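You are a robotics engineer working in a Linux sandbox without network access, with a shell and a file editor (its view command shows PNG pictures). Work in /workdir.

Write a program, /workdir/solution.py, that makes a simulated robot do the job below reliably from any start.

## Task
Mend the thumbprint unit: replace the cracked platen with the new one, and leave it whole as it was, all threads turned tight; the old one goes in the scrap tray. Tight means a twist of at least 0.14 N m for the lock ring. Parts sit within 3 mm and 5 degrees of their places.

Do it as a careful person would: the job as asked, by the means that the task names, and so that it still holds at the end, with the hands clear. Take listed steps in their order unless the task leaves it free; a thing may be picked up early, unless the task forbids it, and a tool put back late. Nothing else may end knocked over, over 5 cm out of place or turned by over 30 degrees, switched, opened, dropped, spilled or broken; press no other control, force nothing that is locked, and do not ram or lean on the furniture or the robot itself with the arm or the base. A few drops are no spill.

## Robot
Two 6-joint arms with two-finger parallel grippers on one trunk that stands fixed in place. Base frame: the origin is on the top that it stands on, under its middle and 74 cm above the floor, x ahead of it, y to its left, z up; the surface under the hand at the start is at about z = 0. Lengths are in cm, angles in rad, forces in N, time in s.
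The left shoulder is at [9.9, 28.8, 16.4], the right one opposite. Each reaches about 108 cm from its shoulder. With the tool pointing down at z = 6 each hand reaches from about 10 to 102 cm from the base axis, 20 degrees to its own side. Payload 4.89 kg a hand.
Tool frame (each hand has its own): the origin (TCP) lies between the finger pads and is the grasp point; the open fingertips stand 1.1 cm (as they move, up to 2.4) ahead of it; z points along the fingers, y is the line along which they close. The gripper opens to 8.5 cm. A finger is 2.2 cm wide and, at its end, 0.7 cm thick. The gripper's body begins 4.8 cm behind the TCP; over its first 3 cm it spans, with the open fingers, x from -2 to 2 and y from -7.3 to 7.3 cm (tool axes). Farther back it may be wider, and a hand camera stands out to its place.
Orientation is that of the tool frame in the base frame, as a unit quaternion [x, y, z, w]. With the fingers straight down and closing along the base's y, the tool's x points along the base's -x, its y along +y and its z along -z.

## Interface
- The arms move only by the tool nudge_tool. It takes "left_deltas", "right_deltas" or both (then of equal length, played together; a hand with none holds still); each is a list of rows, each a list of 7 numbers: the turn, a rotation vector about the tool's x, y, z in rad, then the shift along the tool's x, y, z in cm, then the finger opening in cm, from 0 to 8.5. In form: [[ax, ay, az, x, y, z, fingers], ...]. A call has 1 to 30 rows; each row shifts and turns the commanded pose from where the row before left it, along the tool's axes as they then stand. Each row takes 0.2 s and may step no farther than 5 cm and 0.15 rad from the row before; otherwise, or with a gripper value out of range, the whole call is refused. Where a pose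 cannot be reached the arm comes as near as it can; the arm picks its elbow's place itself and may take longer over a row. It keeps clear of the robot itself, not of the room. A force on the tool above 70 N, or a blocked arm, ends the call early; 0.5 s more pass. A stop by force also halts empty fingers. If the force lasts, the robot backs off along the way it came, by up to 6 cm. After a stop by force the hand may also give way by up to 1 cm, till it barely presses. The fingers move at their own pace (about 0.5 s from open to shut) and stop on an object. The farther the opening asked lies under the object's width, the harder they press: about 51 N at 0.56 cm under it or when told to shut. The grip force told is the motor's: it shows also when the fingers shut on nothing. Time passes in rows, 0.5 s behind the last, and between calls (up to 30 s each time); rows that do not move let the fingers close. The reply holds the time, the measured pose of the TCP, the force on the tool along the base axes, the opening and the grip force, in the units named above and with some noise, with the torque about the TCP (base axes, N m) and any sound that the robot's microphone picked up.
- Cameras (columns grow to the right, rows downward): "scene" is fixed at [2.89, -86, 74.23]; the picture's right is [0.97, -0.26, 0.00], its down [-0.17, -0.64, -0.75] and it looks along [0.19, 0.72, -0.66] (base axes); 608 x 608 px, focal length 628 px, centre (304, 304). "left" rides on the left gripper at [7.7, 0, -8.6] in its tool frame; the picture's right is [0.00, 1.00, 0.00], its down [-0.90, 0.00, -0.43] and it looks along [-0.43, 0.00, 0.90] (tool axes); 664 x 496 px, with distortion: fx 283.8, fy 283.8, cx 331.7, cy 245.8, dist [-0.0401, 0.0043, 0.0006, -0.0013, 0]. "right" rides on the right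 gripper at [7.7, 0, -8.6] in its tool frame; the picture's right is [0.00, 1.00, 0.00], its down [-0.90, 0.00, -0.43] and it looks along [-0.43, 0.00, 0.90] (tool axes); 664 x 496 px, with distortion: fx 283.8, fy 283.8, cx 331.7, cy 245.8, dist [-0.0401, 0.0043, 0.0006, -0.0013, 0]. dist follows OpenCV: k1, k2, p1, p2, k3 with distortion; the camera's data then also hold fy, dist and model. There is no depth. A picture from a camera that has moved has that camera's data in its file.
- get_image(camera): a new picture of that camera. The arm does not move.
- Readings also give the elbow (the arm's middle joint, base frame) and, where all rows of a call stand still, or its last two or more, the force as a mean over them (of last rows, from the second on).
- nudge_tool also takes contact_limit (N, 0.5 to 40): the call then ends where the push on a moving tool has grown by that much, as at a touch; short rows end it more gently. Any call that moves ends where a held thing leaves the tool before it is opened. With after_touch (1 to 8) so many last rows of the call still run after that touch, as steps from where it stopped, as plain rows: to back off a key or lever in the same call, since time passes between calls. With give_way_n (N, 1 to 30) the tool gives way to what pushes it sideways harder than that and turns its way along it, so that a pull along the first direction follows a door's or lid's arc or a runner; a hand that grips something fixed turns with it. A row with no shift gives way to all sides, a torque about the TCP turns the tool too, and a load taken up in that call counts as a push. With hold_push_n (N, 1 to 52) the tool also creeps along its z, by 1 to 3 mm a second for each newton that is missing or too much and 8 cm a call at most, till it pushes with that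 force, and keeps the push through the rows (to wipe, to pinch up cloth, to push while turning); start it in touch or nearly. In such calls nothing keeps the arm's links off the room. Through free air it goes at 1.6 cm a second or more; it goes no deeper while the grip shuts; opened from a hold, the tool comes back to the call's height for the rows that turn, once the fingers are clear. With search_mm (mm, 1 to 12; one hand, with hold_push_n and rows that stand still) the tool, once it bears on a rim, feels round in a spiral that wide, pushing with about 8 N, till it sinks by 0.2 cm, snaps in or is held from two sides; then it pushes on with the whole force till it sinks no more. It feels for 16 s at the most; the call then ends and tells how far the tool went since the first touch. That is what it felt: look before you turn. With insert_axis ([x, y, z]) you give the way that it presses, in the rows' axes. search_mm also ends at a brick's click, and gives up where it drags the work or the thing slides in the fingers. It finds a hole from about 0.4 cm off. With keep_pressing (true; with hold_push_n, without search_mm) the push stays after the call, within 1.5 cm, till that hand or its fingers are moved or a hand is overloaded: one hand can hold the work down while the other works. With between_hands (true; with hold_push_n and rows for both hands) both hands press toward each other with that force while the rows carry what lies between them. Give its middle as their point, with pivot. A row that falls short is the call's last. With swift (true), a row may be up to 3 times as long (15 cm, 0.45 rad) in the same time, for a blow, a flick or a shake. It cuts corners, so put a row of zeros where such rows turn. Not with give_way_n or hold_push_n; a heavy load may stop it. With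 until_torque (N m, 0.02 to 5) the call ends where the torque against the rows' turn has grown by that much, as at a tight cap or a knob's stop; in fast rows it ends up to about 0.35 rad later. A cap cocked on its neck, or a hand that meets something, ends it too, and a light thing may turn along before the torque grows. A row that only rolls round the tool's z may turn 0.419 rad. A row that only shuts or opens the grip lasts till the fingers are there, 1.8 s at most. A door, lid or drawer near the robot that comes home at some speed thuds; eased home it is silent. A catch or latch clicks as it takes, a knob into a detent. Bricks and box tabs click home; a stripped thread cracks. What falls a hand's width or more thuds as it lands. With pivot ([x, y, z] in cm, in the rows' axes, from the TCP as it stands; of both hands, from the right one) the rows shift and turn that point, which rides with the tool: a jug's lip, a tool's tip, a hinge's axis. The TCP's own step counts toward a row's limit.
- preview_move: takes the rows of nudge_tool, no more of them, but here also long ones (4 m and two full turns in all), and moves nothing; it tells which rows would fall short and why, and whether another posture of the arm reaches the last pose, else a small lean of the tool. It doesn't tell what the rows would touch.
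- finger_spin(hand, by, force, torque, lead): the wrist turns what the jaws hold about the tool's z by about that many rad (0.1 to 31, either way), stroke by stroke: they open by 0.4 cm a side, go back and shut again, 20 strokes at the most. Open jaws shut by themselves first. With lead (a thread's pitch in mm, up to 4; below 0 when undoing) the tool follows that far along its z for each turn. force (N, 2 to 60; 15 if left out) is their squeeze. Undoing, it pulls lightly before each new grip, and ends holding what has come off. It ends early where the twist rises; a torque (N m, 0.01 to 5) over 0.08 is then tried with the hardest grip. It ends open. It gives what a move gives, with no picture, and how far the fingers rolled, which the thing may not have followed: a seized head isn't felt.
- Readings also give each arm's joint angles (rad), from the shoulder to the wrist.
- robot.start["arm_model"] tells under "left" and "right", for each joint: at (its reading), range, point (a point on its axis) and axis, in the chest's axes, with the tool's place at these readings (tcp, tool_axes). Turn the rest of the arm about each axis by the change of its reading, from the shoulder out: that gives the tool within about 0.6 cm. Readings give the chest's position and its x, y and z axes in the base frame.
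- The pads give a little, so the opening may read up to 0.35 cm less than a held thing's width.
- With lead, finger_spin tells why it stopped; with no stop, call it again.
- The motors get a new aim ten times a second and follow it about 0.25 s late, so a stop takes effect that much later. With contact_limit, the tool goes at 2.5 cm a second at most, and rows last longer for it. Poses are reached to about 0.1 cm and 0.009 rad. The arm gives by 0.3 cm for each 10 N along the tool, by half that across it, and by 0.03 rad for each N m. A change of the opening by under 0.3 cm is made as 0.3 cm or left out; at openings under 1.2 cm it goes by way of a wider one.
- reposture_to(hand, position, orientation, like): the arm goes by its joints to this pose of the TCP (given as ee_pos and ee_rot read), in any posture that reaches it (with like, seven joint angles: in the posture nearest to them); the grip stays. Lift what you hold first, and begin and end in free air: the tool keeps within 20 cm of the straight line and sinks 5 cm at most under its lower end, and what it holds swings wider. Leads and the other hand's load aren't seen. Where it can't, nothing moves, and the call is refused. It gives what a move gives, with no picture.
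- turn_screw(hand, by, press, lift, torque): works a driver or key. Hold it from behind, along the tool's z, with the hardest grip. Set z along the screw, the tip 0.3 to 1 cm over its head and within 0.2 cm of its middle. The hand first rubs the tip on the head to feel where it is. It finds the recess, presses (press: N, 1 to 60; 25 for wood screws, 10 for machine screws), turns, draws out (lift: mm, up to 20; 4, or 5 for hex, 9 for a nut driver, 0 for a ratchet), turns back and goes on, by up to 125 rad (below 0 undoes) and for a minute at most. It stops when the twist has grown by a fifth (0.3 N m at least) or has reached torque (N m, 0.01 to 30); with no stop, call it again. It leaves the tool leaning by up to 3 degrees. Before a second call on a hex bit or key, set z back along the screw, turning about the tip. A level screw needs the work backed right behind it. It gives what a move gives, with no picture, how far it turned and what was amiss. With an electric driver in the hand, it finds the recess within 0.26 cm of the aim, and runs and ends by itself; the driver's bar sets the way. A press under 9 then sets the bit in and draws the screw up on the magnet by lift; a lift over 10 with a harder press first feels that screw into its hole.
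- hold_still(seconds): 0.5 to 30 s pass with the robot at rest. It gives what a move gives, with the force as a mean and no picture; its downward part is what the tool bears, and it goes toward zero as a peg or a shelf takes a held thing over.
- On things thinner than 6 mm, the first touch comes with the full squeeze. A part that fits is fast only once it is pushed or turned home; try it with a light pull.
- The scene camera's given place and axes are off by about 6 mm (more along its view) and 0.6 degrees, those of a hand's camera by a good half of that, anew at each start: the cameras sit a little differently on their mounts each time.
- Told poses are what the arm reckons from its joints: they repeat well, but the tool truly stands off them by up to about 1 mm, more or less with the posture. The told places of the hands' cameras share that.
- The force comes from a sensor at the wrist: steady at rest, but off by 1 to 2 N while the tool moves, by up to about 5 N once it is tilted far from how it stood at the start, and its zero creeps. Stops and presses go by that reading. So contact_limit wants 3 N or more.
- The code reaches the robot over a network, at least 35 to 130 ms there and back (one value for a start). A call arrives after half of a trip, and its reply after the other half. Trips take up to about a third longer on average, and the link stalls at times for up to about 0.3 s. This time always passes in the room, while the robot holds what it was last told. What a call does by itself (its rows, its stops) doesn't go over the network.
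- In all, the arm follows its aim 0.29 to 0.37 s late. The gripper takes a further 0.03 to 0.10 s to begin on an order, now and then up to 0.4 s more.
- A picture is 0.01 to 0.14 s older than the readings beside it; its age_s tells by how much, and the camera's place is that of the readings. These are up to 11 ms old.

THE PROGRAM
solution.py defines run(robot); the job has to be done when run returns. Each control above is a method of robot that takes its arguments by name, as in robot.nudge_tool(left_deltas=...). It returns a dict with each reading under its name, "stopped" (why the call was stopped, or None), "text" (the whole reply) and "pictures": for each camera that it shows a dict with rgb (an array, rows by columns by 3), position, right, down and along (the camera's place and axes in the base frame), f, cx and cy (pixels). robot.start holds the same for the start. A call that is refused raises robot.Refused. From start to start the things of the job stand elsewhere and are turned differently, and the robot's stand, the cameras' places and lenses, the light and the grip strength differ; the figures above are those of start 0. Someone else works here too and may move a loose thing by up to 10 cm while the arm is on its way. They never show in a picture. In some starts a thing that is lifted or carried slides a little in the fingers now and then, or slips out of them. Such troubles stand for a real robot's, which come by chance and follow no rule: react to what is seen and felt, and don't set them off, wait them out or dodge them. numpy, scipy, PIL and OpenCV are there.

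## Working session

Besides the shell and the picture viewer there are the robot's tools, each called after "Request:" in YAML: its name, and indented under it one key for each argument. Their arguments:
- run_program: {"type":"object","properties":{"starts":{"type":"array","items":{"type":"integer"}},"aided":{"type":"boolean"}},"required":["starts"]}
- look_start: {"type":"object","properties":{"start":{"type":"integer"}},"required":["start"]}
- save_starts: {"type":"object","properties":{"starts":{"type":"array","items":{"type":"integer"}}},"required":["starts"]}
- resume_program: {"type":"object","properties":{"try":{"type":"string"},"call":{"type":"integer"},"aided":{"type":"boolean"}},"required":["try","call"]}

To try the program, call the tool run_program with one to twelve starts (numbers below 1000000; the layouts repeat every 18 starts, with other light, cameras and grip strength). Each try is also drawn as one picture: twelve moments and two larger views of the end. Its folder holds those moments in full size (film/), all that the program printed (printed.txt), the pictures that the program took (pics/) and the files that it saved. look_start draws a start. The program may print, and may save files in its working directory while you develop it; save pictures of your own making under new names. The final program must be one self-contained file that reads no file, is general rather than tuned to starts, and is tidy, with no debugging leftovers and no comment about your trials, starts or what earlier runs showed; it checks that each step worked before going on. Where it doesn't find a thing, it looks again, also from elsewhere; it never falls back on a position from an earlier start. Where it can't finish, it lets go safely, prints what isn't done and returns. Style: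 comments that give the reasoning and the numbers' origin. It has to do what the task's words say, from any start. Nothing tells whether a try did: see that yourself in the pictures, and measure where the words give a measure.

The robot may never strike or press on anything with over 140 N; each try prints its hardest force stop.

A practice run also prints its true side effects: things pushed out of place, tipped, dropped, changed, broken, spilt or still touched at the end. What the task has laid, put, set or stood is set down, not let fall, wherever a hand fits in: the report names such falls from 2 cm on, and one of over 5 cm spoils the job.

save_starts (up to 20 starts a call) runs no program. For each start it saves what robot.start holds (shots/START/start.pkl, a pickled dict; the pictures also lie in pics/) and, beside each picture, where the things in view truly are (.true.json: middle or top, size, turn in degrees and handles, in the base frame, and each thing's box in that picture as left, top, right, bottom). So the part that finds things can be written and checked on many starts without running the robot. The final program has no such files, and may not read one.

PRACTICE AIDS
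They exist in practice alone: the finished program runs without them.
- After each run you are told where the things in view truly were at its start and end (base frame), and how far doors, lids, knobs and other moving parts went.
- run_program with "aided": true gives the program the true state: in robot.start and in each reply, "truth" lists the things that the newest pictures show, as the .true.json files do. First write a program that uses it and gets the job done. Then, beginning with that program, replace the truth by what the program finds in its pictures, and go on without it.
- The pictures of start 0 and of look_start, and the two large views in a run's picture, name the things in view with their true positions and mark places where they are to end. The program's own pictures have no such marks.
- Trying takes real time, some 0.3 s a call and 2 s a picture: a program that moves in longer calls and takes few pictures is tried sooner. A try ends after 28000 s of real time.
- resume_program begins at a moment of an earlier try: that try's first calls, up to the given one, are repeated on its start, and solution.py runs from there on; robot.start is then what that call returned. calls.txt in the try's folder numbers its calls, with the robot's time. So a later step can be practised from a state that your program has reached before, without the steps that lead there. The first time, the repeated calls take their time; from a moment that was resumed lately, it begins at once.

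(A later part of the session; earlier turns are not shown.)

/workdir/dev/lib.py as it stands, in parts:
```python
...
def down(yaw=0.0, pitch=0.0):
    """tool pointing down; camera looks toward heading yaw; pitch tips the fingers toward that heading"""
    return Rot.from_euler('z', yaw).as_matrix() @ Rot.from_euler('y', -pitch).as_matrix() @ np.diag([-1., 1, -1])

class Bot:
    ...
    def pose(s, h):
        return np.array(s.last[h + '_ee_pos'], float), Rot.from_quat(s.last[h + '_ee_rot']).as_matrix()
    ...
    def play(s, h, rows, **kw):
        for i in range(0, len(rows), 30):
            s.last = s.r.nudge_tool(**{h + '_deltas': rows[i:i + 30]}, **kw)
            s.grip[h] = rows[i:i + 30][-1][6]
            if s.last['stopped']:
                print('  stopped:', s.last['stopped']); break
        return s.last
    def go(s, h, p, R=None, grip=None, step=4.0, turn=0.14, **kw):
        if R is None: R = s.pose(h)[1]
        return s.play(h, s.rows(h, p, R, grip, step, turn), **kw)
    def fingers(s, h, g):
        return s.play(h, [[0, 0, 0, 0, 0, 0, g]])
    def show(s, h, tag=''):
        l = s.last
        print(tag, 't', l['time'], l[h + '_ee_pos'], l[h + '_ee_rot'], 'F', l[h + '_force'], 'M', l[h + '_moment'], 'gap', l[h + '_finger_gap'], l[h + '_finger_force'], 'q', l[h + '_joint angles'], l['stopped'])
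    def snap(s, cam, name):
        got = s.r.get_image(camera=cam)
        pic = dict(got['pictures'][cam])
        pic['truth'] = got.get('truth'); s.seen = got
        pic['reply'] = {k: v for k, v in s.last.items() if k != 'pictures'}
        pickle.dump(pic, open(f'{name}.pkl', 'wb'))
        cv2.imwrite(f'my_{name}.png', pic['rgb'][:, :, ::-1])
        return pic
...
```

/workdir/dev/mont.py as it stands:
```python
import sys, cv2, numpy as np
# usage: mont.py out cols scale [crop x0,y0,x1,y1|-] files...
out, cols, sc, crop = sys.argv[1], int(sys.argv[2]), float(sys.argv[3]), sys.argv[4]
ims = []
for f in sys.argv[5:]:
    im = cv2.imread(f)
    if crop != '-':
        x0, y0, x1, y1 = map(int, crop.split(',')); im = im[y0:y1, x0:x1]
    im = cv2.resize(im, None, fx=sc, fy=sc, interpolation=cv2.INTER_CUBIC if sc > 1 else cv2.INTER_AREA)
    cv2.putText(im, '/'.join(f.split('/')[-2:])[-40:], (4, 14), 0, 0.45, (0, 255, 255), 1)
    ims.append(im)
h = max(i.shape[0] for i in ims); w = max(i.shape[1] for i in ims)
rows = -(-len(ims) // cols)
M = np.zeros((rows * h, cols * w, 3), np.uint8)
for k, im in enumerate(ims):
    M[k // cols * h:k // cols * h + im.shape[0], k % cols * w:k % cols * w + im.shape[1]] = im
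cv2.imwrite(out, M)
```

```bash
cd /workdir; d=$(ls -d runs/* | tail -1); cat $d/printed.txt | sed 's/q \[.*\] /| /' | cut -c1-260; python3 dev/mont.py /tmp/b.png 4 1.5 180,130,490,420 $d/my_*.png; tail -2 $d/calls.txt
```

```text
seal grip t 259.5 [23.73, -4.69, 9.74] [-0.493, 0.87, 0.0, 0.001] F [0.1, -0.7, 0.6] M [0.07, 0.0, 0.01] gap 3.39 19.0 | None
lift t 260.5 [23.73, -4.69, 9.74] [-0.493, 0.87, 0.0, 0.001] F [0.1, -0.5, 0.5] M [0.05, 0.0, 0.01] gap 3.39 18.5 | None
lift t 261.6 [23.73, -4.69, 9.87] [-0.493, 0.87, 0.0, 0.001] F [0.2, -0.8, 0.0] M [0.1, 0.01, 0.01] gap 3.39 18.9 | None
lift t 262.4 [23.74, -4.69, 9.96] [-0.493, 0.87, 0.0, 0.001] F [0.1, -0.1, 0.1] M [0.0, -0.01, 0.02] gap 3.39 18.9 | None
lift t 263.3 [23.73, -4.69, 10.04] [-0.493, 0.87, 0.0, 0.001] F [0.1, -0.3, -0.1] M [0.03, -0.01, 0.0] gap 3.39 18.8 | None
lift t 264.3 [23.73, -4.68, 10.14] [-0.493, 0.87, 0.0, 0.001] F [0.3, -0.6, -0.2] M [0.07, 0.02, 0.0] gap 3.39 19.1 | None
lift t 265.2 [23.73, -4.69, 10.3] [-0.493, 0.87, 0.0, 0.001] F [0.5, -0.7, -0.4] M [0.08, 0.06, 0.0] gap 3.39 19.1 | None
   TRUTH [('platen seal', [23.7, -4.9, 11.9], -31.0, 1, [11.5, 12.4]), ('cracked platen', [23.6, -4.9, 11.3], -31.0, 1, [9.7, 13.0])]
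down t 289.5 [13.98, -22.93, 9.87] [-0.492, 0.87, -0.001, 0.001] F [0.6, -0.4, -0.1] M [0.06, 0.06, 0.01] gap 3.39 18.9 | None
   TRUTH [('platen seal', [14.0, -23.0, 2.2], -31.0, 0, [1.8, 2.6])]
old grip t 299.4 [23.65, -4.75, 9.0] [-0.493, 0.87, 0.002, -0.001] F [0.4, -0.2, 0.2] M [0.02, 0.04, 0.01] gap 2.3 0.0 | None
lift t 300.6 [23.64, -4.76, 9.12] [-0.493, 0.87, 0.002, -0.001] F [0.2, -0.6, 0.2] M [0.09, 0.0, 0.0] gap 2.3 0.2 | None
lift t 301.5 [23.65, -4.76, 9.2] [-0.493, 0.87, 0.002, -0.001] F [0.4, -0.7, 0.2] M [0.09, 0.04, 0.0] gap 2.3 0.1 | None
lift t 302.4 [23.65, -4.76, 9.31] [-0.493, 0.87, 0.002, -0.001] F [0.2, -0.7, 0.3] M [0.1, 0.0, 0.01] gap 2.3 0.0 | None
lift t 303.3 [23.65, -4.76, 9.4] [-0.493, 0.87, 0.002, -0.001] F [0.2, -0.3, 0.1] M [0.04, -0.01, 0.02] gap 2.3 0.0 | None
lift t 304.2 [23.64, -4.75, 9.5] [-0.493, 0.87, 0.002, -0.001] F [0.1, -0.4, 0.0] M [0.05, -0.01, 0.01] gap 2.3 0.2 | None
lift t 305.1 [23.66, -4.78, 9.59] [-0.493, 0.87, 0.002, -0.001] F [0.0, -0.7, 0.1] M [0.1, -0.02, 0.01] gap 2.3 0.1 | None
  stopped: stopped in row 13 (right hand): the force on the tool changed by as much as was asked; the commanded pose now lies on the row's line, as far along as the tool got
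down t 313.8 [27.03, 19.01, 2.87] [-0.492, 0.87, 0.002, 0.001] F [-0.1, -0.4, 1.1] M [0.06, -0.04, 0.01] gap 2.3 0.1 | stopped in row 13 (right hand): the force on the tool changed by as much as was asked; the commanded pose now lies on the row's line, as far 
   TRUTH [('cracked platen', [14.0, -23.0, 1.6], -31.0, 0, [0.0, 3.2])]
new grip t 326.6 [35.18, -17.34, 3.64] [-0.492, 0.87, 0.001, 0.005] F [-0.2, -0.5, 0.1] M [0.08, -0.03, 0.01] gap 2.75 20.1 | None
  stopped: stopped in row 17 (right hand): the force on the tool changed by as much as was asked; the commanded pose now lies on the row's line, as far along as the tool got
in t 336.1 [23.75, -4.7, 9.13] [-0.493, 0.87, -0.001, -0.002] F [-0.5, -0.5, 0.9] M [0.05, -0.08, 0.02] gap 2.75 19.8 | stopped in row 17 (right hand): the force on the tool changed by as much as was asked; the commanded pose now lies on the row's line, as far
pushed t 337.8 [23.74, -4.7, 9.12] [-0.492, 0.87, -0.001, 0.0] F [-2.9, -3.4, 14.3] M [-0.03, 0.1, 0.0] gap 2.75 19.7 | None
5
right_finger_force: 19.7
right_joint angles: [0.798, -0.014, 0.0, 2.295, 2.279, 1.573, -0.232]
right_elbow: [5.1, -41.9, 58.92]
right joints allow a turn about the tool's z of: [3.142, -2.793]
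chest position: [0.02, 0.0, 16.39]
chest axes: [[1.0, 0.0, 0.0001], [0.0, 1.0, 0.0], [-0.0001, 0.0, 1.0]]
lift t 338.7 [23.74, -4.7, 9.11] [-0.492, 0.87, -0.001, 0.0] F [-2.5, -2.4, 11.7] M [-0.05, 0.04, 0.02] gap 2.75 19.7 | None
lift t 339.6 [23.74, -4.69, 9.11] [-0.492, 0.87, -0.001, 0.0] F [-1.8, -1.8, 9.0] M [-0.01, 0.0, 0.02] gap 2.75 20.3 | None
lift t 340.5 [23.74, -4.69, 9.11] [-0.492, 0.87, -0.001, 0.0] F [-1.7, -2.1, 7.4] M [0.04, 0.03, 0.01] gap 2.75 19.5 | None
pushed t 342.2 [23.74, -4.69, 9.11] [-0.492, 0.87, -0.001, 0.0] F [-3.1, -3.8, 13.4] M [0.01, -0.07, 0.03] gap 2.75 19.9 | None
   TRUTH [('thumbprint unit', [23.7, -4.7, 3.2], -31.0, 0, [0.0, 6.3]), ('platen', [23.8, -4.7, 7.1], -24.0, 0, [5.5, 8.7])]
seal grip t 350.8 [14.08, -23.01, 9.87] [-0.493, 0.87, 0.002, 0.0] F [0.4, -0.6, 0.5] M [0.08, 0.03, 0.02] gap 3.17 0.2 | None
on t 361.0 [23.74, -4.72, 9.18] [-0.493, 0.87, -0.004, 0.0] F [-0.1, -0.6, 0.2] M [0.09, -0.02, 0.02] gap 3.17 0.0 | None
   TRUTH [('thumbprint unit', [23.7, -4.7, 3.2], -31.0, 0, [0.0, 6.3]), ('platen', [23.8, -4.7, 7.1], -24.0, 0, [5.5, 8.7])]
ring grip t 369.5 [16.01, -15.01, 3.01] [-0.489, 0.872, -0.003, 0.003] F [0.0, -0.1, 0.6] M [0.03, 0.01, 0.01] gap 4.42 19.7 | None
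  stopped: stopped in row 30 (right hand): the force on the tool changed by as much as was asked; the commanded pose now lies on the row's line, as far along as the tool got
on t 381.9 [23.67, -4.69, 9.31] [0.767, -0.642, -0.002, 0.001] F [0.1, -0.4, -0.2] M [0.08, -0.05, 0.01] gap 4.42 20.3 | stopped in row 30 (right hand): the force on the tool changed by as much as was asked; the commanded pose now lies on the row's line, as fa
   TRUTH [('lock ring', [23.7, -4.7, 7.7], 6.0, 1, [6.3, 9.2])]
183 382.0 s get_image
184 382.9 s nudge_tool
```

View /tmp/b.png

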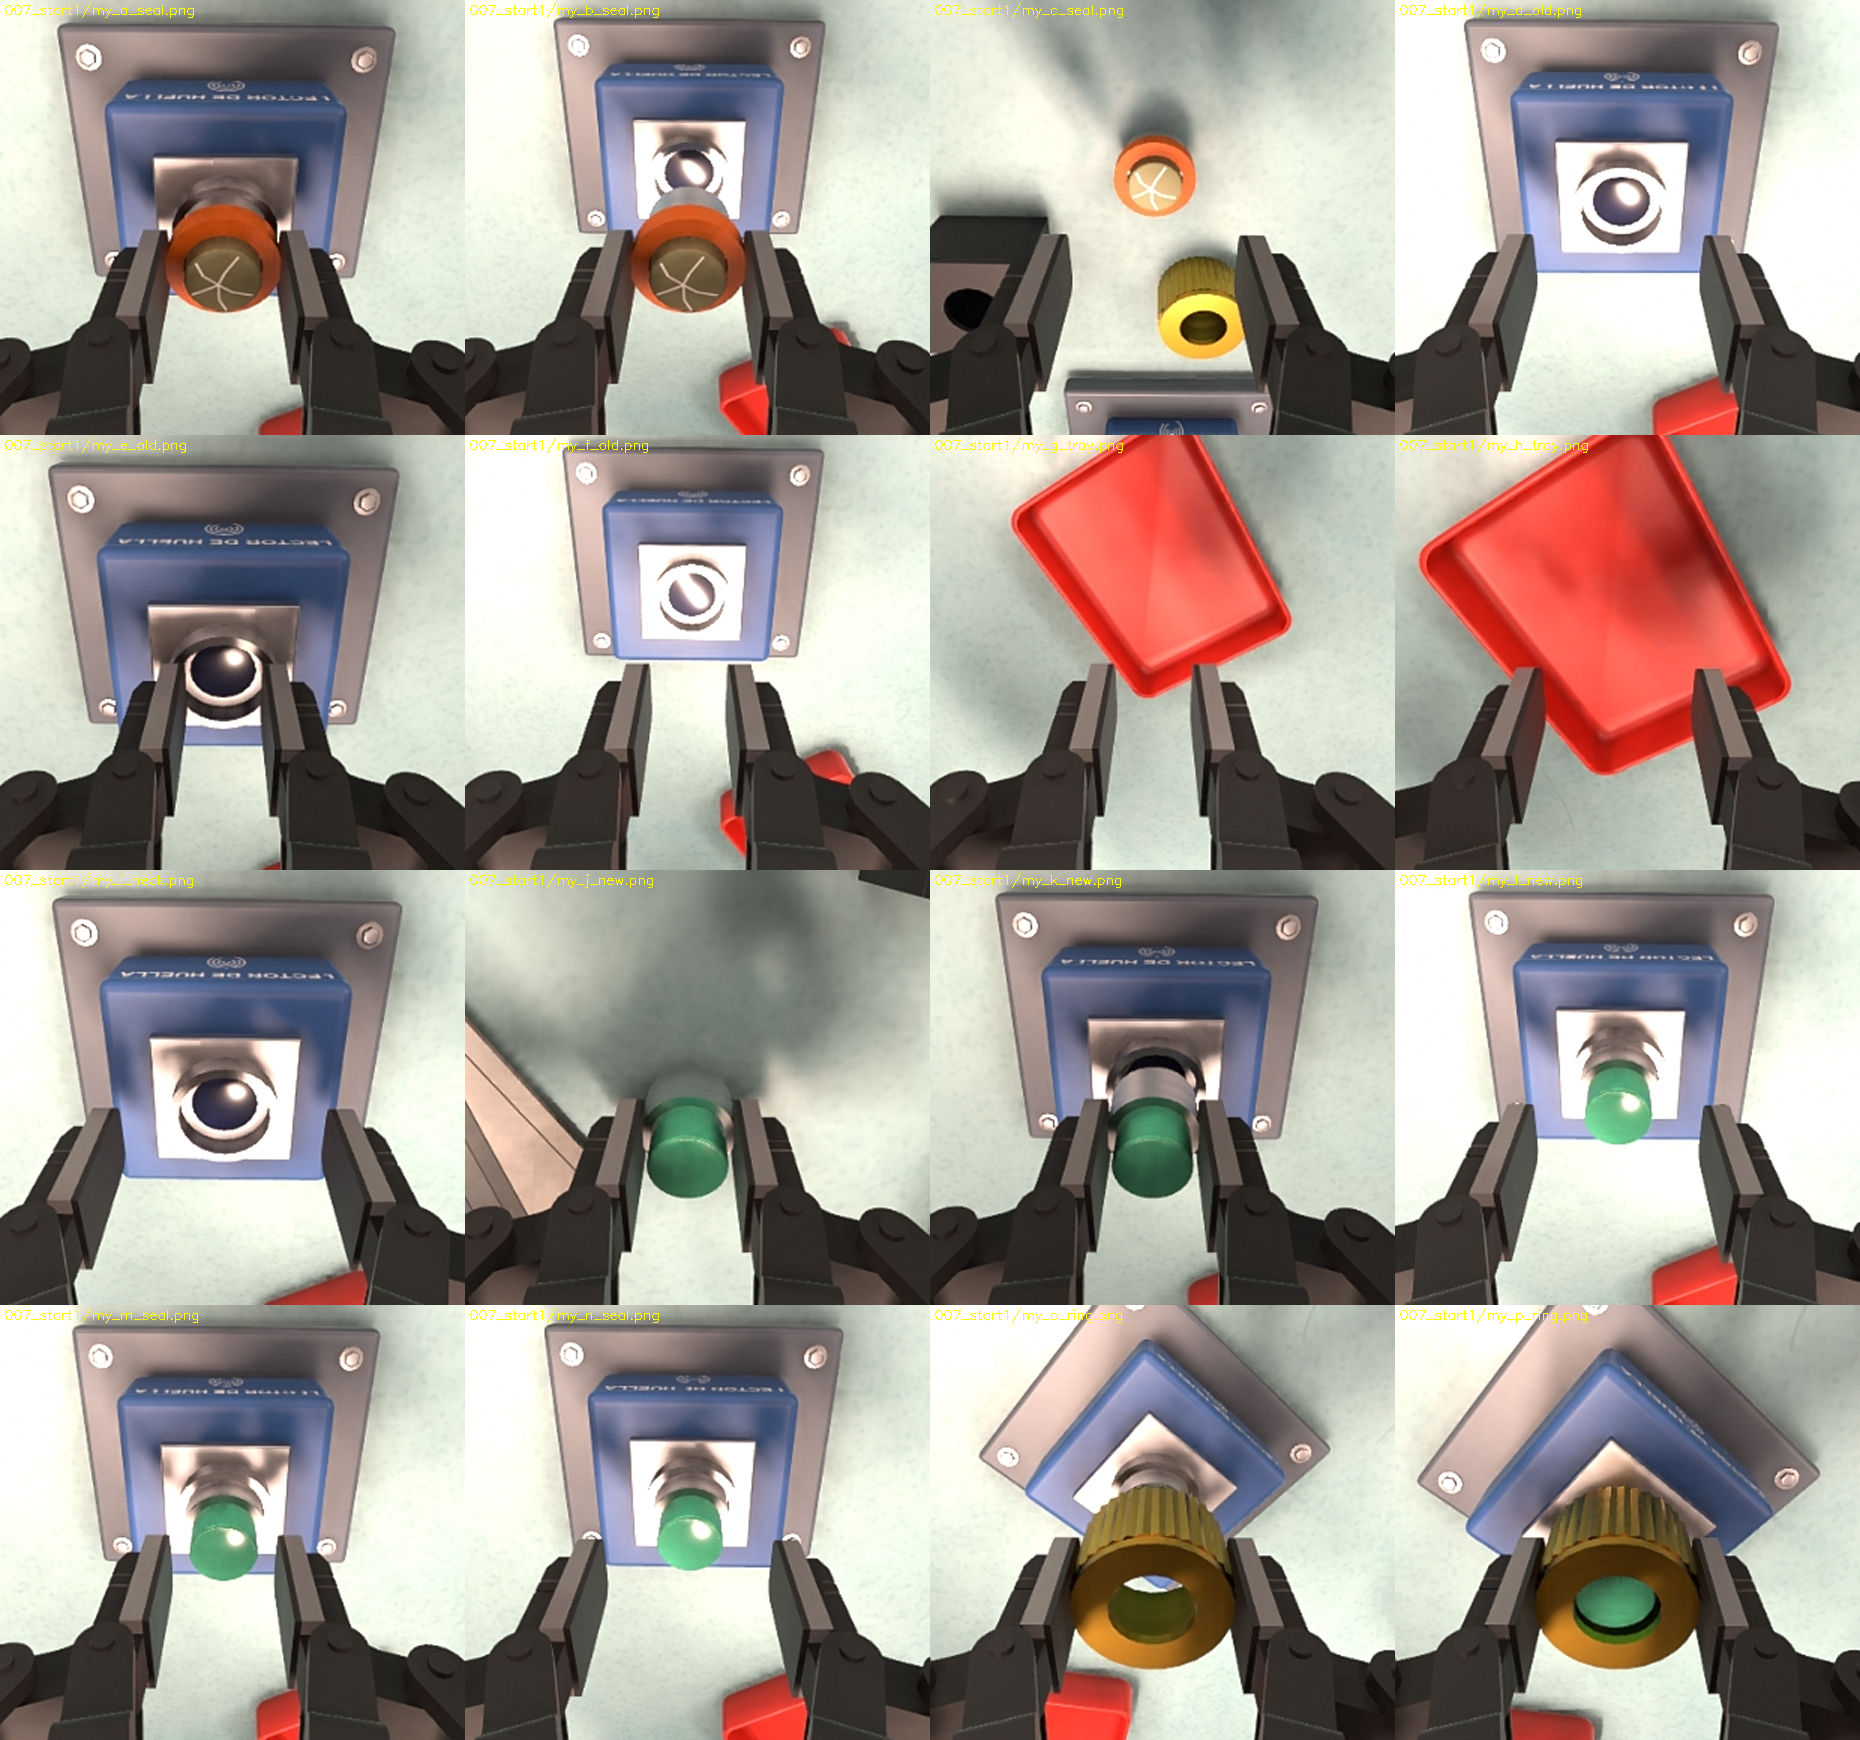

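```bash
cd /workdir; cat > dev/e5.py <<'EOF'
def run(robot):
    b = Bot(robot)
    h = 'right'
    u = np.array([23.7, -4.75, 0]); R = down(np.radians(59))
    def at(p, z, **k): b.go(h, [p[0], p[1], z], R, **k)
    def tr(*names): print('   TRUTH', [(t['name'], t.get('centre'), t['yaw'], t.get('tilt'), t.get('foot_top_z')) for t in b.seen['truth'] if t['name'] in names])
    for p, RR in (([14, -23, 3], R), ([2, 0, 5], R), ([10, 0, 3], down(0)), ([-3, 0, 25], down(1.57)), ([52, 18, 27], down(0)), ([30, 0, -5], R)):
        rows = b.rows(h, p, RR)
        got = robot.preview_move(right_deltas=rows); print(p, len(rows), {k: v for k, v in got.items() if k not in ('truth',)})
    at(u, 9.9, grip=5); at(u, 9.9)
    b.fingers(h, 3.28); b.show(h, 'seal grip')
    at(u, 11, step=0.1); b.show(h); at(u, 14, step=1); b.snap(h, 'b_seal'); tr('platen seal', 'cracked platen')
    b.fingers(h, 0); b.show(h, 'hard')
    M = np.array([33, 3, 22.])
    at(u, 22); R = down(np.radians(90)); at(M, 22); R = down(np.radians(90), np.radians(45)); at(M, 22); at(M, 22); b.show(h)
    b.snap(h, 'c_seal'); tr('platen seal', 'cracked platen')
    p, Rr = b.pose(h)
    L = down(np.radians(-90), np.radians(45))
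    g = p + Rr[:, 2] * (2.36 + 0.25 + 0.35 + 1.1) - L[:, 2] * 1.2
    b.go('left', [40, 22, 32], down(np.radians(-45)))
    b.go('left', g - L[:, 2] * 8, L, grip=5); b.show('left'); b.snap('left', 'd_left')
    b.go('left', g - L[:, 2] * 3, L); b.snap('left', 'e_left')
    b.go('left', g, L, step=0.5); b.go('left', g, L); b.show('left'); b.snap('left', 'f_left'); b.snap('right', 'g_right'); b.snap('scene', 'h_scene')
    b.fingers('left', 0); b.show('left'); b.show(h)
    for k in range(14):
        b.play(h, [[0, 0, 0, 0, 0, -0.1, 0]]); print('pull', np.round(Rr.T @ (b.pose(h)[0] - p), 2), np.round(Rr.T @ b.last['right_force'], 1), np.round(Rr.T @ b.last['left_force'], 1))
    b.play(h, [[0, 0, 0, 0, 0, -1, 0]] * 4); b.snap(h, 'i_right'); tr('platen seal', 'cracked platen'); b.snap('left', 'j_left')
    T = np.array([27, 19, 0]); L = down(np.radians(-90))
    b.go('left', [30, 19, 22], L); b.go('left', [27, 19, 6], L); b.go('left', [27, 19, 2], L, step=0.2, contact_limit=4); b.show('left'); b.snap('left', 'k_left')
    b.fingers('left', 4); b.go('left', [27, 19, 12], L); b.snap('left', 'l_left'); tr('cracked platen')
    b.go('left', [35, 35, 30], down(0))
    R = down(np.radians(59)); at([33, -5], 22); S = [34, -5]
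    at(S, 4); at(S, 1.5, step=0.1, contact_limit=3); b.show(h, 'down')
    b.fingers(h, 5); at(S, 7); b.snap(h, 'm_seal'); tr('platen seal'); at(S, 15)
EOF
cat dev/lib.py dev/e5.py > solution.py
```

```text
(no output)
```

Request:
resume_program:
  try: "runs/006_start1"
  call: 89
  aided: true

```text
start 1: the program ran to its end; ended at 320 s after 61 calls; force stops 0; side effects: none; picture: runs/008_start1/film.png
truly, at the start (base frame, cm): thumbprint unit middle [24.0, -4.5, 3.2], turned -31.0 degrees; platen middle [35.2, -17.4, 1.6], turned -25.0 degrees; finger guide middle [24.0, -4.5, 6.9], turned -31.0 degrees; cracked platen middle [24.0, -4.5, 7.1], turned -31.0 degrees; scrap tray top [27.0, 19.0, 0.4], turned -90.0 degrees; leaflet middle [49.1, -36.3, 13.3], turned -89.0 degrees; scrap tray middle [27.0, 19.0, 1.4], turned -90.0 degrees
truly, at the end (base frame, cm): thumbprint unit middle [23.6, -4.7, 3.2], turned -31.0 degrees; platen middle [35.2, -17.4, 1.6], turned -25.0 degrees; platen seal middle [34.1, -5.2, 0.4], turned -32.0 degrees; lock ring middle [16.0, -15.0, 1.4], turned -35.0 degrees; finger guide middle [24.0, -22.0, 1.9], turned -31.0 degrees; cracked platen middle [27.2, 17.8, 1.8], turned 0.0 degrees; scrap tray top [27.0, 19.0, 0.4], turned -90.0 degrees; scrap tray middle [27.0, 19.0, 1.4], turned -90.0 degrees; leaflet middle [49.1, -36.3, 13.3], turned -89.0 degrees
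p 5.06 0.1 q [0.171, -0.311, 0.0, 2.463, 2.323, 0.798, -1.335] None
 t 281.8 [33.03, 6.62, 20.0] [0.655, 0.651, -0.27, 0.273] F [-0.2, 2.0, 0.1] M [-0.15, -0.27, 0.35] gap 2.75 40.2 q [0.169, -0.311, 0.0, 2.463, 2.325, 0.798, -1.335] None
 t 281.8 [32.99, 2.89, 22.02] [0.654, -0.653, -0.271, -0.271] F [-1.0, -0.8, -3.4] M [0.28, 0.17, 0.12] gap 3.39 36.2 q [0.445, -0.099, 0.0, 2.314, 2.621, 0.876, -0.979] None
pull [ 0.01  0.02 -0.04] [2.8 1.6 3.3] [-1.6 -0.3  0.1]
pull [-0.    0.01 -0.06] [3.  1.6 3.5] [-1.8 -0.8 -0.5]
pull [ 0.01  0.03 -0.15] [2.8 0.8 6.4] [-1.2  0.3 -3.2]
pull [-0.    0.05 -0.18] [2.6 0.6 7.7] [-1.3  0.9 -4.5]
pull [ 0.01  0.06 -0.21] [2.6 0.1 8.2] [-1.2  1.  -5. ]
pull [ 0.01  0.04 -0.32] [ 1.9  0.7 11.7] [-0.   0.8 -7.8]
pull [ 0.01  0.08 -0.39] [ 2.4 -0.7 11.5] [-0.8  2.3 -8.1]
pull [ 0.03  0.05 -0.5 ] [ 1.9  0.5 11.7] [-0.2  0.8 -8.1]
pull [ 0.01  0.04 -0.58] [ 1.4  1.3 12.2] [-0.3  0.3 -8.5]
pull [ 0.03  0.06 -0.65] [ 2.2  0.  11.7] [-0.5  1.6 -8.1]
pull [ 0.01  0.03 -0.74] [ 1.3  1.1 11.6] [ 0.   0.6 -8.7]
pull [ 0.01  0.02 -0.86] [ 1.7  1.4 12.1] [-0.4  0.4 -8.6]
pull [ 0.03  0.05 -0.92] [ 1.5  0.1 11.9] [-0.6  1.5 -8.1]
pull [ 0.03  0.05 -1.05] [ 1.4 -0.5 12. ] [ 0.1  1.8 -8.1]
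   TRUTH [('platen seal', [33.1, 0.6, 24.3], 0.0, 44, [22.8, 25.8]), ('cracked platen', [32.9, 4.8, 20.0], 0.0, 45, [17.8, 22.1])]
  stopped: stopped in row 17 (left hand): the force on the tool changed by as much as was asked; the commanded pose now lies on the row's line, as far along as the tool got
 t 303.9 [27.02, 19.05, 3.11] [0.707, 0.708, 0.002, -0.001] F [-0.7, 0.1, 0.2] M [-0.03, -0.11, 0.01] gap 2.75 41.0 q [0.389, -0.131, 0.0, 2.623, 2.492, 1.576, -1.18] stopped in row 17 (left hand): the force on the tool changed by as much as was asked; the commanded pose now lies on the row's line, as far along as the tool got
   TRUTH [('cracked platen', [27.2, 17.8, 1.8], 0.0, 90, [0.2, 3.4])]
  stopped: stopped in row 11 (right hand): the force on the tool changed by as much as was asked; the commanded pose now lies on the row's line, as far along as the tool got
down t 316.4 [34.0, -5.1, 3.21] [-0.494, 0.87, -0.001, 0.001] F [0.1, -0.3, 1.0] M [0.03, -0.03, 0.01] gap 3.39 36.1 q [0.63, 0.227, 0.0, 2.231, 2.459, 1.573, -0.403] stopped in row 11 (right hand): the force on the tool changed by as much as was asked; the commanded pose now lies on the row's line, as far along as the tool got
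   TRUTH [('platen seal', [34.1, -5.2, 0.4], -32.0, 0, [0.0, 0.8])]
```

```bash
cd /workdir; d=$(ls -d runs/* | tail -1); cat $d/printed.txt | cut -c1-1200; python3 dev/mont.py /tmp/b.png 4 0.75 - $d/my_*.png; tail -2 $d/calls.txt
```

```text
[14, -23, 3] 6 {'stopped': None, 'text': "right hand would fall short: row 6 (row 6: the arm would meet the robot's body; short by 3.2 cm and 0.0 rad; no clear posture reaches the last pose from here; it does with the tool turned by [-0.262, -0.07, 0.0] rad about the base axes)", 'right hand would fall short': "row 6 (row 6: the arm would meet the robot's body; short by 3.2 cm and 0.0 rad; no clear posture reaches the last pose from here; it does with the tool turned by [-0.262, -0.07, 0.0] rad about the base axes)", 'pictures': {}}
[2, 0, 5] 6 {'stopped': None, 'text': "right hand would fall short: row 5, 6 (row 5: the arm would meet the robot's body; short by 3.1 cm and 0.0 rad; no clear posture reaches the last pose from here)", 'right hand would fall short': "row 5, 6 (row 5: the arm would meet the robot's body; short by 3.1 cm and 0.0 rad; no clear posture reaches the last pose from here)", 'pictures': {}}
[10, 0, 3] 8 {'stopped': None, 'text': "right hand would fall short: row 8 (row 8: the arm would meet the robot's body; short by 1.0 cm and 0.052 rad; no clear posture reaches the last pose from here; it does with the tool turned by [-0.192, 0.192, 0.0] rad about the base axes)", 'right hand would fall short': "row 8 (row 8: the arm would meet the robot's body; short by 1.0 cm and 0.052 rad; no clear posture reaches the last pose from here; it does with the tool turned by [-0.192, 0.192, 0.0] rad about the base axes)", 'pictures': {}}
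[-3, 0, 25] 8 {'stopped': None, 'text': "right hand would fall short: row 6, 7, 8 (row 6: the arm would meet the robot's body; short by 2.2 cm and 0.035 rad; no clear posture reaches the last pose from here)", 'right hand would fall short': "row 6, 7, 8 (row 6: the arm would meet the robot's body; short by 2.2 cm and 0.035 rad; no clear posture reaches the last pose from here)", 'pictures': {}}
[52, 18, 27] 10 {'stopped': None, 'text': 'right hand would fall short: row 8, 9, 10 (row 8: the arm would meet the other arm; short by 2.1 cm and 0.052 rad; no clear posture reaches the last pose from here; it does with the tool turned by [0.367, 0.367, 0.0] rad about the base axes)', 'right hand would fall short': 'row 8, 9, 10 (row 8: the arm would meet the other arm; short by 2.1 cm and 0.052 rad; no clear posture reaches the last pose from here; it does with the tool turned by [0.367, 0.367, 0.0] rad about the base axes)', 'pictures': {}}
[30, 0, -5] 5 {'stopped': None, 'text': 'every row is in reach', 'every row is in reach': '', 'pictures': {}}
seal grip t 260.1 [23.71, -4.72, 9.92] [-0.493, 0.87, 0.0, 0.001] F [0.1, -0.4, -0.3] M [0.06, -0.02, 0.0] gap 3.39 1.8 q [0.798, -0.031, 0.0, 2.286, 2.257, 1.573, -0.232] None
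 t 263.0 [23.72, -4.71, 11.02] [-0.492, 0.87, 0.001, -0.004] F [0.1, -0.2, -0.7] M [0.02, 0.0, -0.02] gap 3.39 1.9 q [0.794, -0.051, 0.0, 2.265, 2.206, 1.567, -0.236] None
   TRUTH [('platen seal', [23.7, -4.8, 11.8], -31.0, 0, [11.4, 12.2]), ('cracked platen', [23.7, -4.8, 11.2], -31.0, 0, [9.6, 12.8])]
hard t 265.6 [23.69, -4.7, 13.94] [-0.492, 0.87, -0.001, 0.002] F [0.3, -0.3, 0.1] M [0.02, 0.04, 0.0] gap 3.39 36.2 q [0.798, -0.105, 0.0, 2.227, 2.128, 1.573, -0.23] None
 t 271.3 [33.03, 2.9, 22.03] [0.654, -0.652, -0.271, -0.272] F [0.9, -0.1, -3.2] M [0.32, 0.06, 0.11] gap 3.39 36.9 q [0.445, -0.098, 0.0, 2.314, 2.625, 0.876, -0.977] None
   TRUTH [('platen seal', [33.1, 4.4, 20.4], 0.0, 45, [18.9, 21.9]), ('cracked platen', [33.1, 4.8, 20.0], 0.0, 45, [17.9, 22.1])]
 t 275.6 [33.09, 12.24, 25.7] [0.653, 0.654, -0.27, 0.271] F [-2.2, 1.3, -0.2] M [-0.14, -0.18, 0.26] gap 5.06 0.1 q [-0.028, -0.522, 0.0, 2.354, 1.81, 0.785, -1.606] None
 t 279.8 [32.98, 6.59, 19.98] [0.655, 0.651, -0.27, 0.273] F [-2.2, 1.4, 0.0] M [-0.13, -0.2, 0.23] gap 5.06 0.1 q [0.171, -0.311, 0.0, 2.463, 2.323, 0.798, -1.335] None
 t 281.8 [33.03, 6.62, 20.0] [0.655, 0.651, -0.27, 0.273] F [-0.2, 2.0, 0.1] M [-0.15, -0.27, 0.35] gap 2.75 40.2 q [0.169, -0.311, 0.0, 2.463, 2.325, 0.798, -1.335] None
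 t 281.8 [32.99, 2.89, 22.02] [0.654, -0.653, -0.271, -0.271] F [-1.0, -0.8, -3.4] M [0.28, 0.17, 0.12] gap 3.39 36.2 q [0.445, -0.099, 0.0, 2.314, 2.621, 0.876, -0.979] None
pull [ 0.01  0.02 -0.04] [2.8 1.6 3.3] [-1.6 -0.3  0.1]
pull [-0.    0.01 -0.06] [3.  1.6 3.5] [-1.8 -0.8 -0.5]
pull [ 0.01  0.03 -0.15] [2.8 0.8 6.4] [-1.2  0.3 -3.2]
pull [-0.    0.05 -0.18] [2.6 0.6 7.7] [-1.3  0.9 -4.5]
pull [ 0.01  0.06 -0.21] [2.6 0.1 8.2] [-1.2  1.  -5. ]
pull [ 0.01  0.04 -0.32] [ 1.9  0.7 11.7] [-0.   0.8 -7.8]
pull [ 0.01  0.08 -0.39] [ 2.4 -0.7 11.5] [-0.8  2.3 -8.1]
pull [ 0.03  0.05 -0.5 ] [ 1.9  0.5 11.7] [-0.2  0.8 -8.1]
pull [ 0.01  0.04 -0.58] [ 1.4  1.3 12.2] [-0.3  0.3 -8.5]
pull [ 0.03  0.06 -0.65] [ 2.2  0.  11.7] [-0.5  1.6 -8.1]
pull [ 0.01  0.03 -0.74] [ 1.3  1.1 11.6] [ 0.   0.6 -8.7]
pull [ 0.01  0.02 -0.86] [ 1.7  1.4 12.1] [-0.4  0.4 -8.6]
pull [ 0.03  0.05 -0.92] [ 1.5  0.1 11.9] [-0.6  1.5 -8.1]
pull [ 0.03  0.05 -1.05] [ 1.4 -0.5 12. ] [ 0.1  1.8 -8.1]
   TRUTH [('platen seal', [33.1, 0.6, 24.3], 0.0, 44, [22.8, 25.8]), ('cracked platen', [32.9, 4.8, 20.0], 0.0, 45, [17.8, 22.1])]
  stopped: stopped in row 17 (left hand): the force on the tool changed by as much as was asked; the commanded pose now lies on the row's line, as far along as the tool got
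 t 303.9 [27.02, 19.05, 3.11] [0.707, 0.708, 0.002, -0.001] F [-0.7, 0.1, 0.2] M [-0.03, -0.11, 0.01] gap 2.75 41.0 q [0.389, -0.131, 0.0, 2.623, 2.492, 1.576, -1.18] stopped in row 17 (left hand): the force on the tool changed by as much as was asked; the commanded pose now lies on the row's line, as far along as the tool got
   TRUTH [('cracked platen', [27.2, 17.8, 1.8], 0.0, 90, [0.2, 3.4])]
  stopped: stopped in row 11 (right hand): the force on the tool changed by as much as was asked; the commanded pose now lies on the row's line, as far along as the tool got
down t 316.4 [34.0, -5.1, 3.21] [-0.494, 0.87, -0.001, 0.001] F [0.1, -0.3, 1.0] M [0.03, -0.03, 0.01] gap 3.39 36.1 q [0.63, 0.227, 0.0, 2.231, 2.459, 1.573, -0.403] stopped in row 11 (right hand): the force on the tool changed by as much as was asked; the commanded pose now lies on the row's line, as far along as the tool got
   TRUTH [('platen seal', [34.1, -5.2, 0.4], -32.0, 0, [0.0, 0.8])]
149 318.5 s get_image
150 319.7 s nudge_tool
```

View /tmp/b.png

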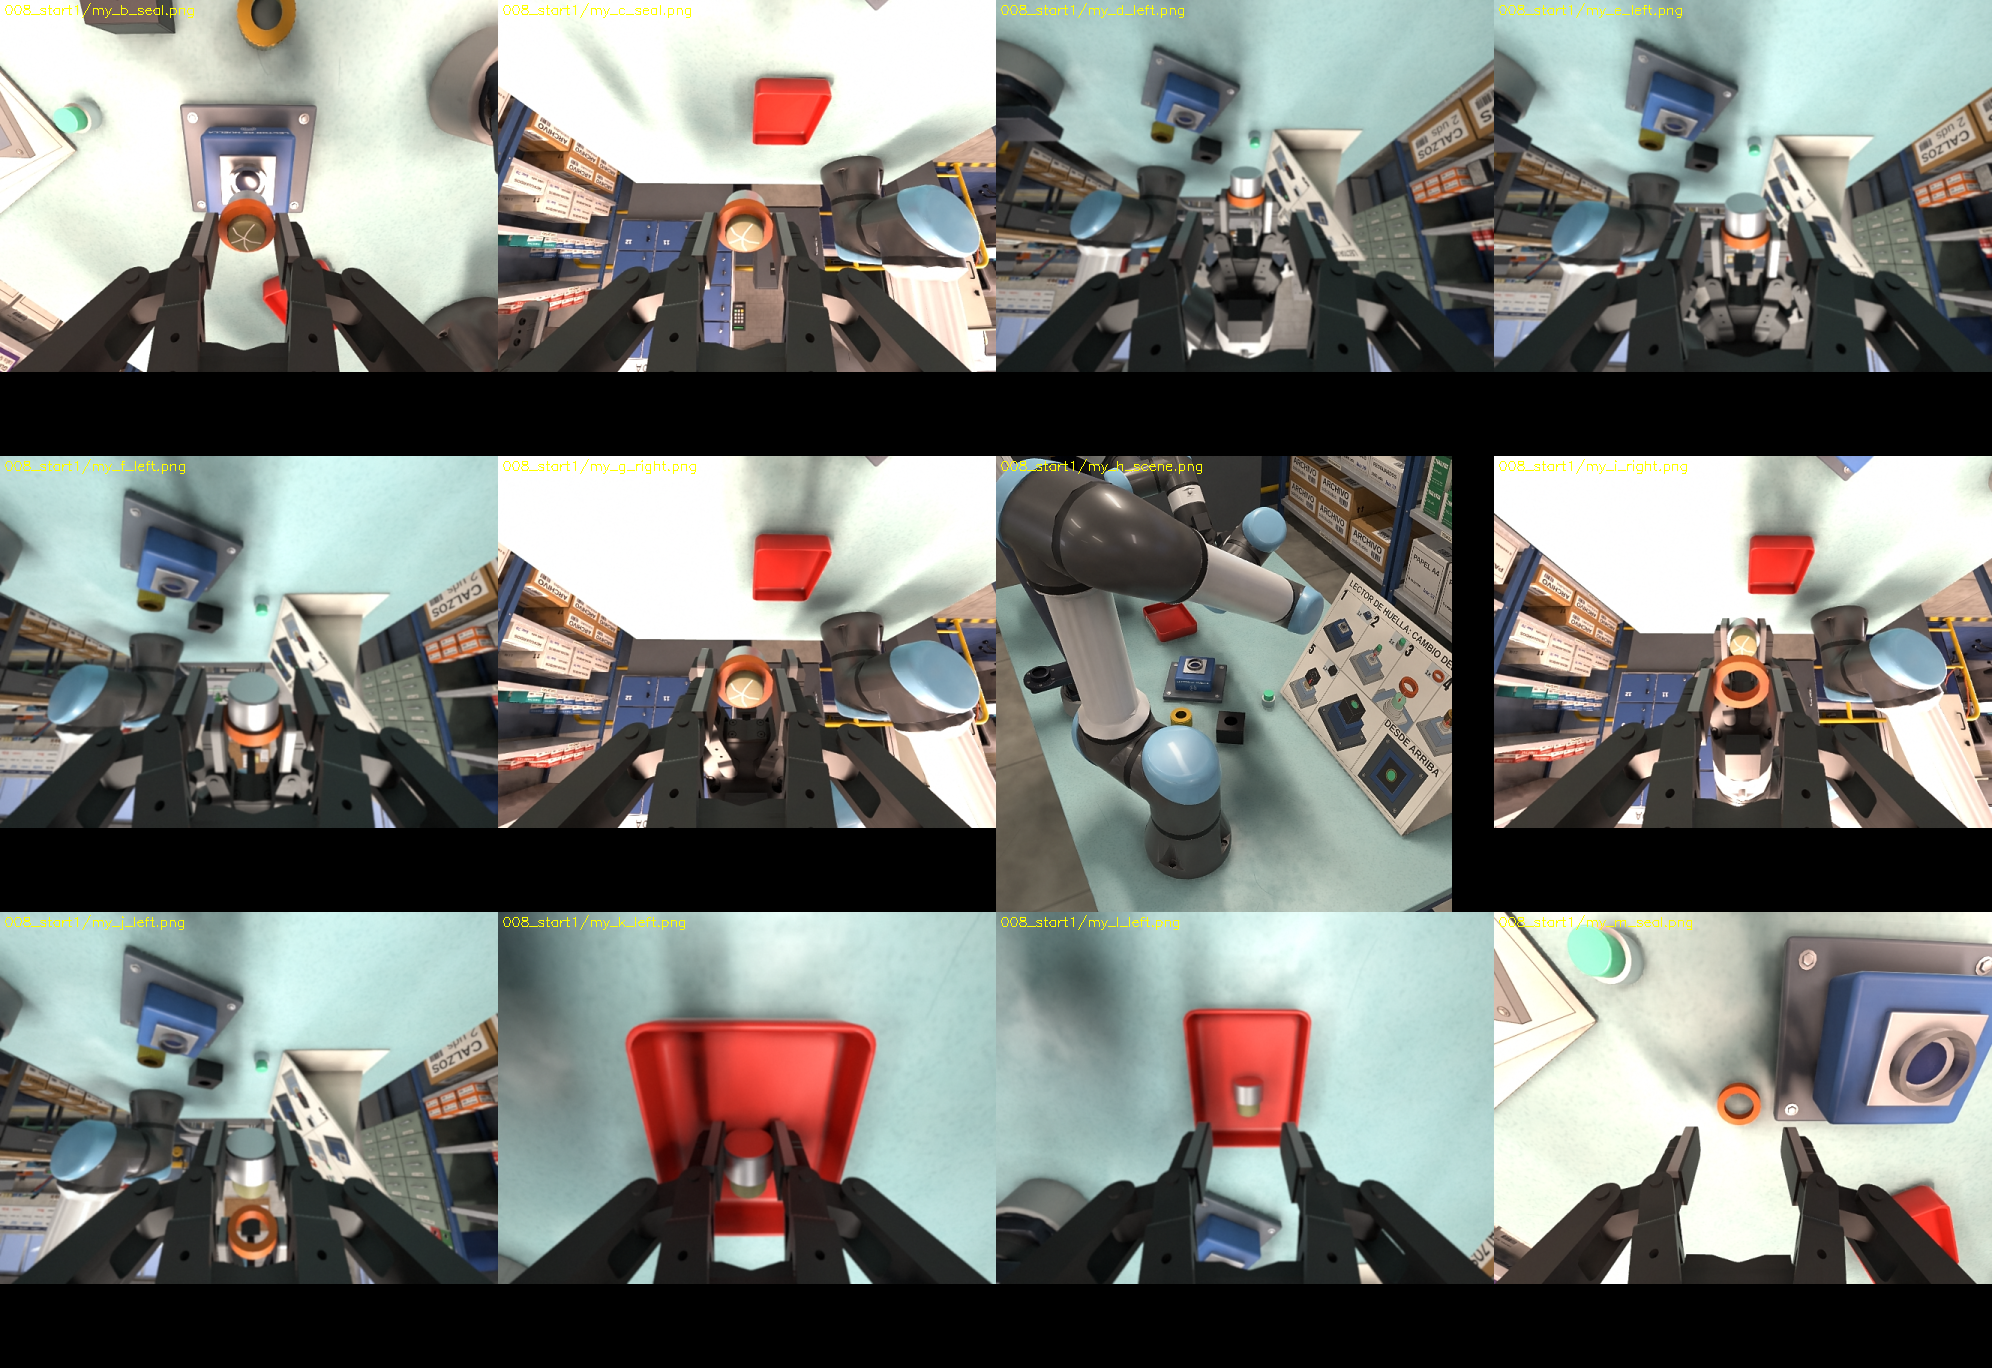

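```bash
cd /workdir; cat > dev/e6.py <<'EOF'
def run(robot):
    b = Bot(robot)
    h = 'right'
    u = np.array([23.68, -4.72, 0]); R = down(np.radians(59))
    def at(p, z, **k): b.go(h, [p[0], p[1], z], R, **k)
    def tr(*names): print('   TRUTH', [(t['name'], t.get('centre'), t['yaw'], t.get('tilt'), t.get('foot_top_z')) for t in b.seen['truth'] if t['name'] in names])
    def steps(g, n=6, d=0.1, tag='step'):
        for k in range(n):
            b.play(h, [[0, 0, 0, 0, 0, d, g]]); b.show(h, tag)
    S = [34.1, -5.2]
    P = [35.2, -17.4]
    at(P, 15); at(P, 3.6, grip=5); at(P, 3.6); b.fingers(h, 0); b.show(h, 'new grip')
    at(P, 15); at(u, 15); at(u, 10.5); at(u, 10.5)
    at(u, 8.5, step=0.1, contact_limit=4); b.show(h, 'in')
    b.play(h, [[0, 0, 0, 0, 0, 0, 0]] * 5, hold_push_n=25); b.show(h, 'pushed')
    steps(0, 7, -0.2, 'pull')
    at(u, 8.5, step=0.1, contact_limit=4); b.show(h, 'in')
    b.fingers(h, 5); at(u, 12); b.snap(h, 'l_new'); tr('platen', 'thumbprint unit')
    R = down(np.radians(-20))
    at(u, 14); at(S, 14); at(S, 2.55); at(S, 2.55); b.fingers(h, 0); b.show(h, 'seal grip'); b.snap(h, 'l_seal')
    at(S, 14); R = down(np.radians(59)); at(u, 14); at(u, 11.6); at(u, 11.6); b.snap(h, 'm_seal'); tr('platen', 'platen seal')
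    steps(0, 12, 0.2, 'seal')
    b.play(h, [[0, 0, 0, 0, 0, 0, 0]] * 5, hold_push_n=20); b.show(h, 'pushed')
    b.snap(h, 'm_seal2'); tr('platen', 'platen seal')
    b.fingers(h, 5); at(u, 12); b.snap(h, 'n_seal'); tr('platen', 'platen seal', 'thumbprint unit')
    G = [16, -15]
    at(u, 14, grip=6.5); at(G, 14); at(G, 3.0); at(G, 3.0); b.fingers(h, 0); b.show(h, 'ring grip')
    at(G, 14); R = down(np.radians(100)); at(u, 14); at(u, 12.3); at(u, 12.3); b.snap(h, 'o_ring')
    at(u, 10, step=0.2, contact_limit=4)
    at(u, 8.5, step=0.1, contact_limit=4); b.show(h, 'on'); b.snap(h, 'p_ring'); tr('lock ring')
    b.play(h, [[0, 0, 0, 0, 0, 0, 0]] * 3, hold_push_n=5); b.show(h, 'pushed')
    for k in range(18):
        rows = [[0, 0, 0.15, 0, 0, 0.15 * 0.15 / 6.283, 0]] * 10
        b.play(h, rows, until_torque=0.2); b.show(h, 'turned')
        stop = b.last['stopped']
        if k < 3 or stop: b.snap(h, f'q_{k}'); tr('lock ring', 'thumbprint unit')
        if stop: break
        z = b.pose(h)[0][2]
        b.fingers(h, 6); at(u, z); at(u, z); b.fingers(h, 0); b.show(h, 'grip')
    for k in range(8):
        b.play(h, [[0, 0, 0.02, 0, 0, 0, 0]] + [[0, 0, 0, 0, 0, 0, 0]] * 2); b.show(h, 'tight')
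        if abs(b.last[h + '_moment'][2]) > 0.4: break
    b.snap(h, f'r'); tr('lock ring', 'thumbprint unit')
    b.fingers(h, 7.5); R = down(np.radians(59)); at(u, 14)
    C = [24, -22]
    at(C, 14); at(C, 3.3); at(C, 3.3); b.fingers(h, 0); at(C, 14); at(u, 14); at(u, 12.5); at(u, 12.5); b.snap(h, 's')
    at(u, 9.4, step=0.2, contact_limit=4); b.show(h, 'guide')
    steps(0, 9, 0.2, 'guide')
    b.play(h, [[0, 0, 0, 0, 0, 0, 0]] * 5, hold_push_n=20); b.show(h, 'pushed')
    steps(0, 8, -0.2, 'pull')
    b.play(h, [[0, 0, 0, 0, 0, 0, 0]] * 5, hold_push_n=20); b.show(h, 'pushed')
    b.fingers(h, 7.5); at(u, 14); b.snap(h, 't'); tr('lock ring', 'thumbprint unit', 'finger guide', 'platen')
EOF
cat dev/lib.py dev/e6.py > solution.py
```

```text
(no output)
```

Request:
resume_program:
  try: "runs/008_start1"
  call: 150
  aided: true

```text
start 1: the program ran to its end; ended at 577 s after 176 calls; force stops 0; side effects: none; picture: runs/009_start1/film.png
truly, at the start (base frame, cm): thumbprint unit middle [24.0, -4.5, 3.2], turned -31.0 degrees; platen middle [35.2, -17.4, 1.6], turned -25.0 degrees; finger guide middle [24.0, -4.5, 6.9], turned -31.0 degrees; cracked platen middle [24.0, -4.5, 7.1], turned -31.0 degrees; scrap tray top [27.0, 19.0, 0.4], turned -90.0 degrees; leaflet middle [49.1, -36.3, 13.3], turned -89.0 degrees; scrap tray middle [27.0, 19.0, 1.4], turned -90.0 degrees
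truly, at the end (base frame, cm): thumbprint unit middle [23.6, -4.9, 3.2], turned -31.0 degrees; platen middle [23.6, -4.8, 7.1], turned 84.0 degrees; platen seal middle [23.6, -4.8, 7.7], turned 150.0 degrees; lock ring middle [23.6, -4.9, 7.0], turned -77.0 degrees; finger guide middle [23.6, -4.9, 7.1], turned -31.0 degrees; cracked platen middle [26.9, 17.9, 1.8], turned 0.0 degrees; scrap tray top [27.0, 19.0, 0.4], turned -90.0 degrees; scrap tray middle [27.0, 19.0, 1.4], turned -90.0 degrees; leaflet middle [49.1, -36.3, 13.3], turned -89.0 degrees
 [23.69, -4.74, 9.3] [-0.493, 0.87, 0.003, 0.006] F [-3.6, -8.6, 24.3] M [0.26, 0.15, -0.01] gap 5.47 41.4 q [0.796, -0.026, 0.0, 2.306, 2.293, 1.567, -0.236] None
guide t 561.8 [23.7, -4.75, 9.27] [-0.493, 0.87, 0.003, 0.006] F [-5.6, -8.9, 30.6] M [0.23, 0.22, 0.01] gap 5.47 40.7 q [0.794, -0.024, 0.0, 2.306, 2.293, 1.567, -0.237] None
guide t 562.7 [23.7, -4.75, 9.25] [-0.493, 0.87, 0.002, 0.006] F [-7.3, -9.5, 35.9] M [0.05, -0.03, 0.1] gap 5.47 40.7 q [0.796, -0.024, 0.0, 2.306, 2.293, 1.569, -0.236] None
pushed t 564.4 [23.7, -4.74, 9.26] [-0.493, 0.87, 0.001, 0.004] F [-4.2, -5.8, 20.2] M [0.0, -0.11, 0.03] gap 5.47 41.0 q [0.796, -0.023, 0.0, 2.302, 2.288, 1.569, -0.236] None
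pull t 565.3 [23.7, -4.72, 9.27] [-0.493, 0.87, 0.0, 0.002] F [-4.6, -6.5, 15.0] M [0.09, 0.02, -0.02] gap 5.47 41.5 q [0.798, -0.019, 0.0, 2.297, 2.283, 1.571, -0.236] None
pull t 566.2 [23.7, -4.72, 9.27] [-0.493, 0.87, 0.0, 0.002] F [-2.8, -3.3, 8.2] M [0.03, -0.05, -0.02] gap 5.47 40.6 q [0.798, -0.021, 0.0, 2.299, 2.283, 1.571, -0.234] None
pull t 567.1 [23.69, -4.72, 9.37] [-0.493, 0.87, 0.0, 0.002] F [-1.9, -2.5, 5.0] M [0.01, -0.01, -0.02] gap 5.47 41.5 q [0.798, -0.023, 0.0, 2.297, 2.278, 1.571, -0.234] None
pull t 568.0 [23.68, -4.72, 9.39] [-0.493, 0.87, 0.0, 0.001] F [-1.0, -1.2, 1.1] M [0.01, -0.03, -0.03] gap 5.47 41.1 q [0.798, -0.023, 0.0, 2.295, 2.276, 1.573, -0.234] None
pull t 568.9 [23.69, -4.68, 9.52] [-0.493, 0.87, 0.0, 0.001] F [0.1, -0.4, 0.3] M [0.07, -0.01, -0.01] gap 5.47 40.4 q [0.798, -0.024, 0.0, 2.293, 2.271, 1.573, -0.232] None
pull t 569.8 [23.67, -4.7, 9.72] [-0.493, 0.87, 0.0, 0.001] F [0.1, -0.3, 0.0] M [0.05, 0.0, 0.0] gap 5.47 40.9 q [0.798, -0.028, 0.0, 2.29, 2.264, 1.573, -0.232] None
pull t 570.7 [23.68, -4.7, 9.92] [-0.493, 0.87, 0.0, 0.001] F [-0.1, -0.3, -0.3] M [0.03, -0.03, -0.01] gap 5.47 40.6 q [0.798, -0.031, 0.0, 2.288, 2.258, 1.573, -0.232] None
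pull t 571.6 [23.68, -4.68, 10.11] [-0.493, 0.87, 0.0, 0.001] F [0.0, -0.4, -0.1] M [0.06, -0.02, -0.01] gap 5.47 40.4 q [0.798, -0.037, 0.0, 2.285, 2.251, 1.573, -0.232] None
pushed t 573.4 [23.71, -4.71, 9.26] [-0.493, 0.87, 0.001, 0.003] F [-4.0, -5.0, 17.8] M [0.04, -0.02, 0.06] gap 5.47 41.2 q [0.796, -0.021, 0.0, 2.3, 2.286, 1.569, -0.236] None
   TRUTH [('thumbprint unit', [23.6, -4.9, 3.2], -31.0, 0, [0.0, 6.3]), ('platen', [23.6, -4.8, 7.1], 84.0, 0, [5.5, 8.7]), ('lock ring', [23.6, -4.9, 7.0], -77.0, 0, [5.6, 8.4]), ('finger guide', [23.6, -4.9, 7.1], -31.0, 0, [5.1, 9.0])]
```

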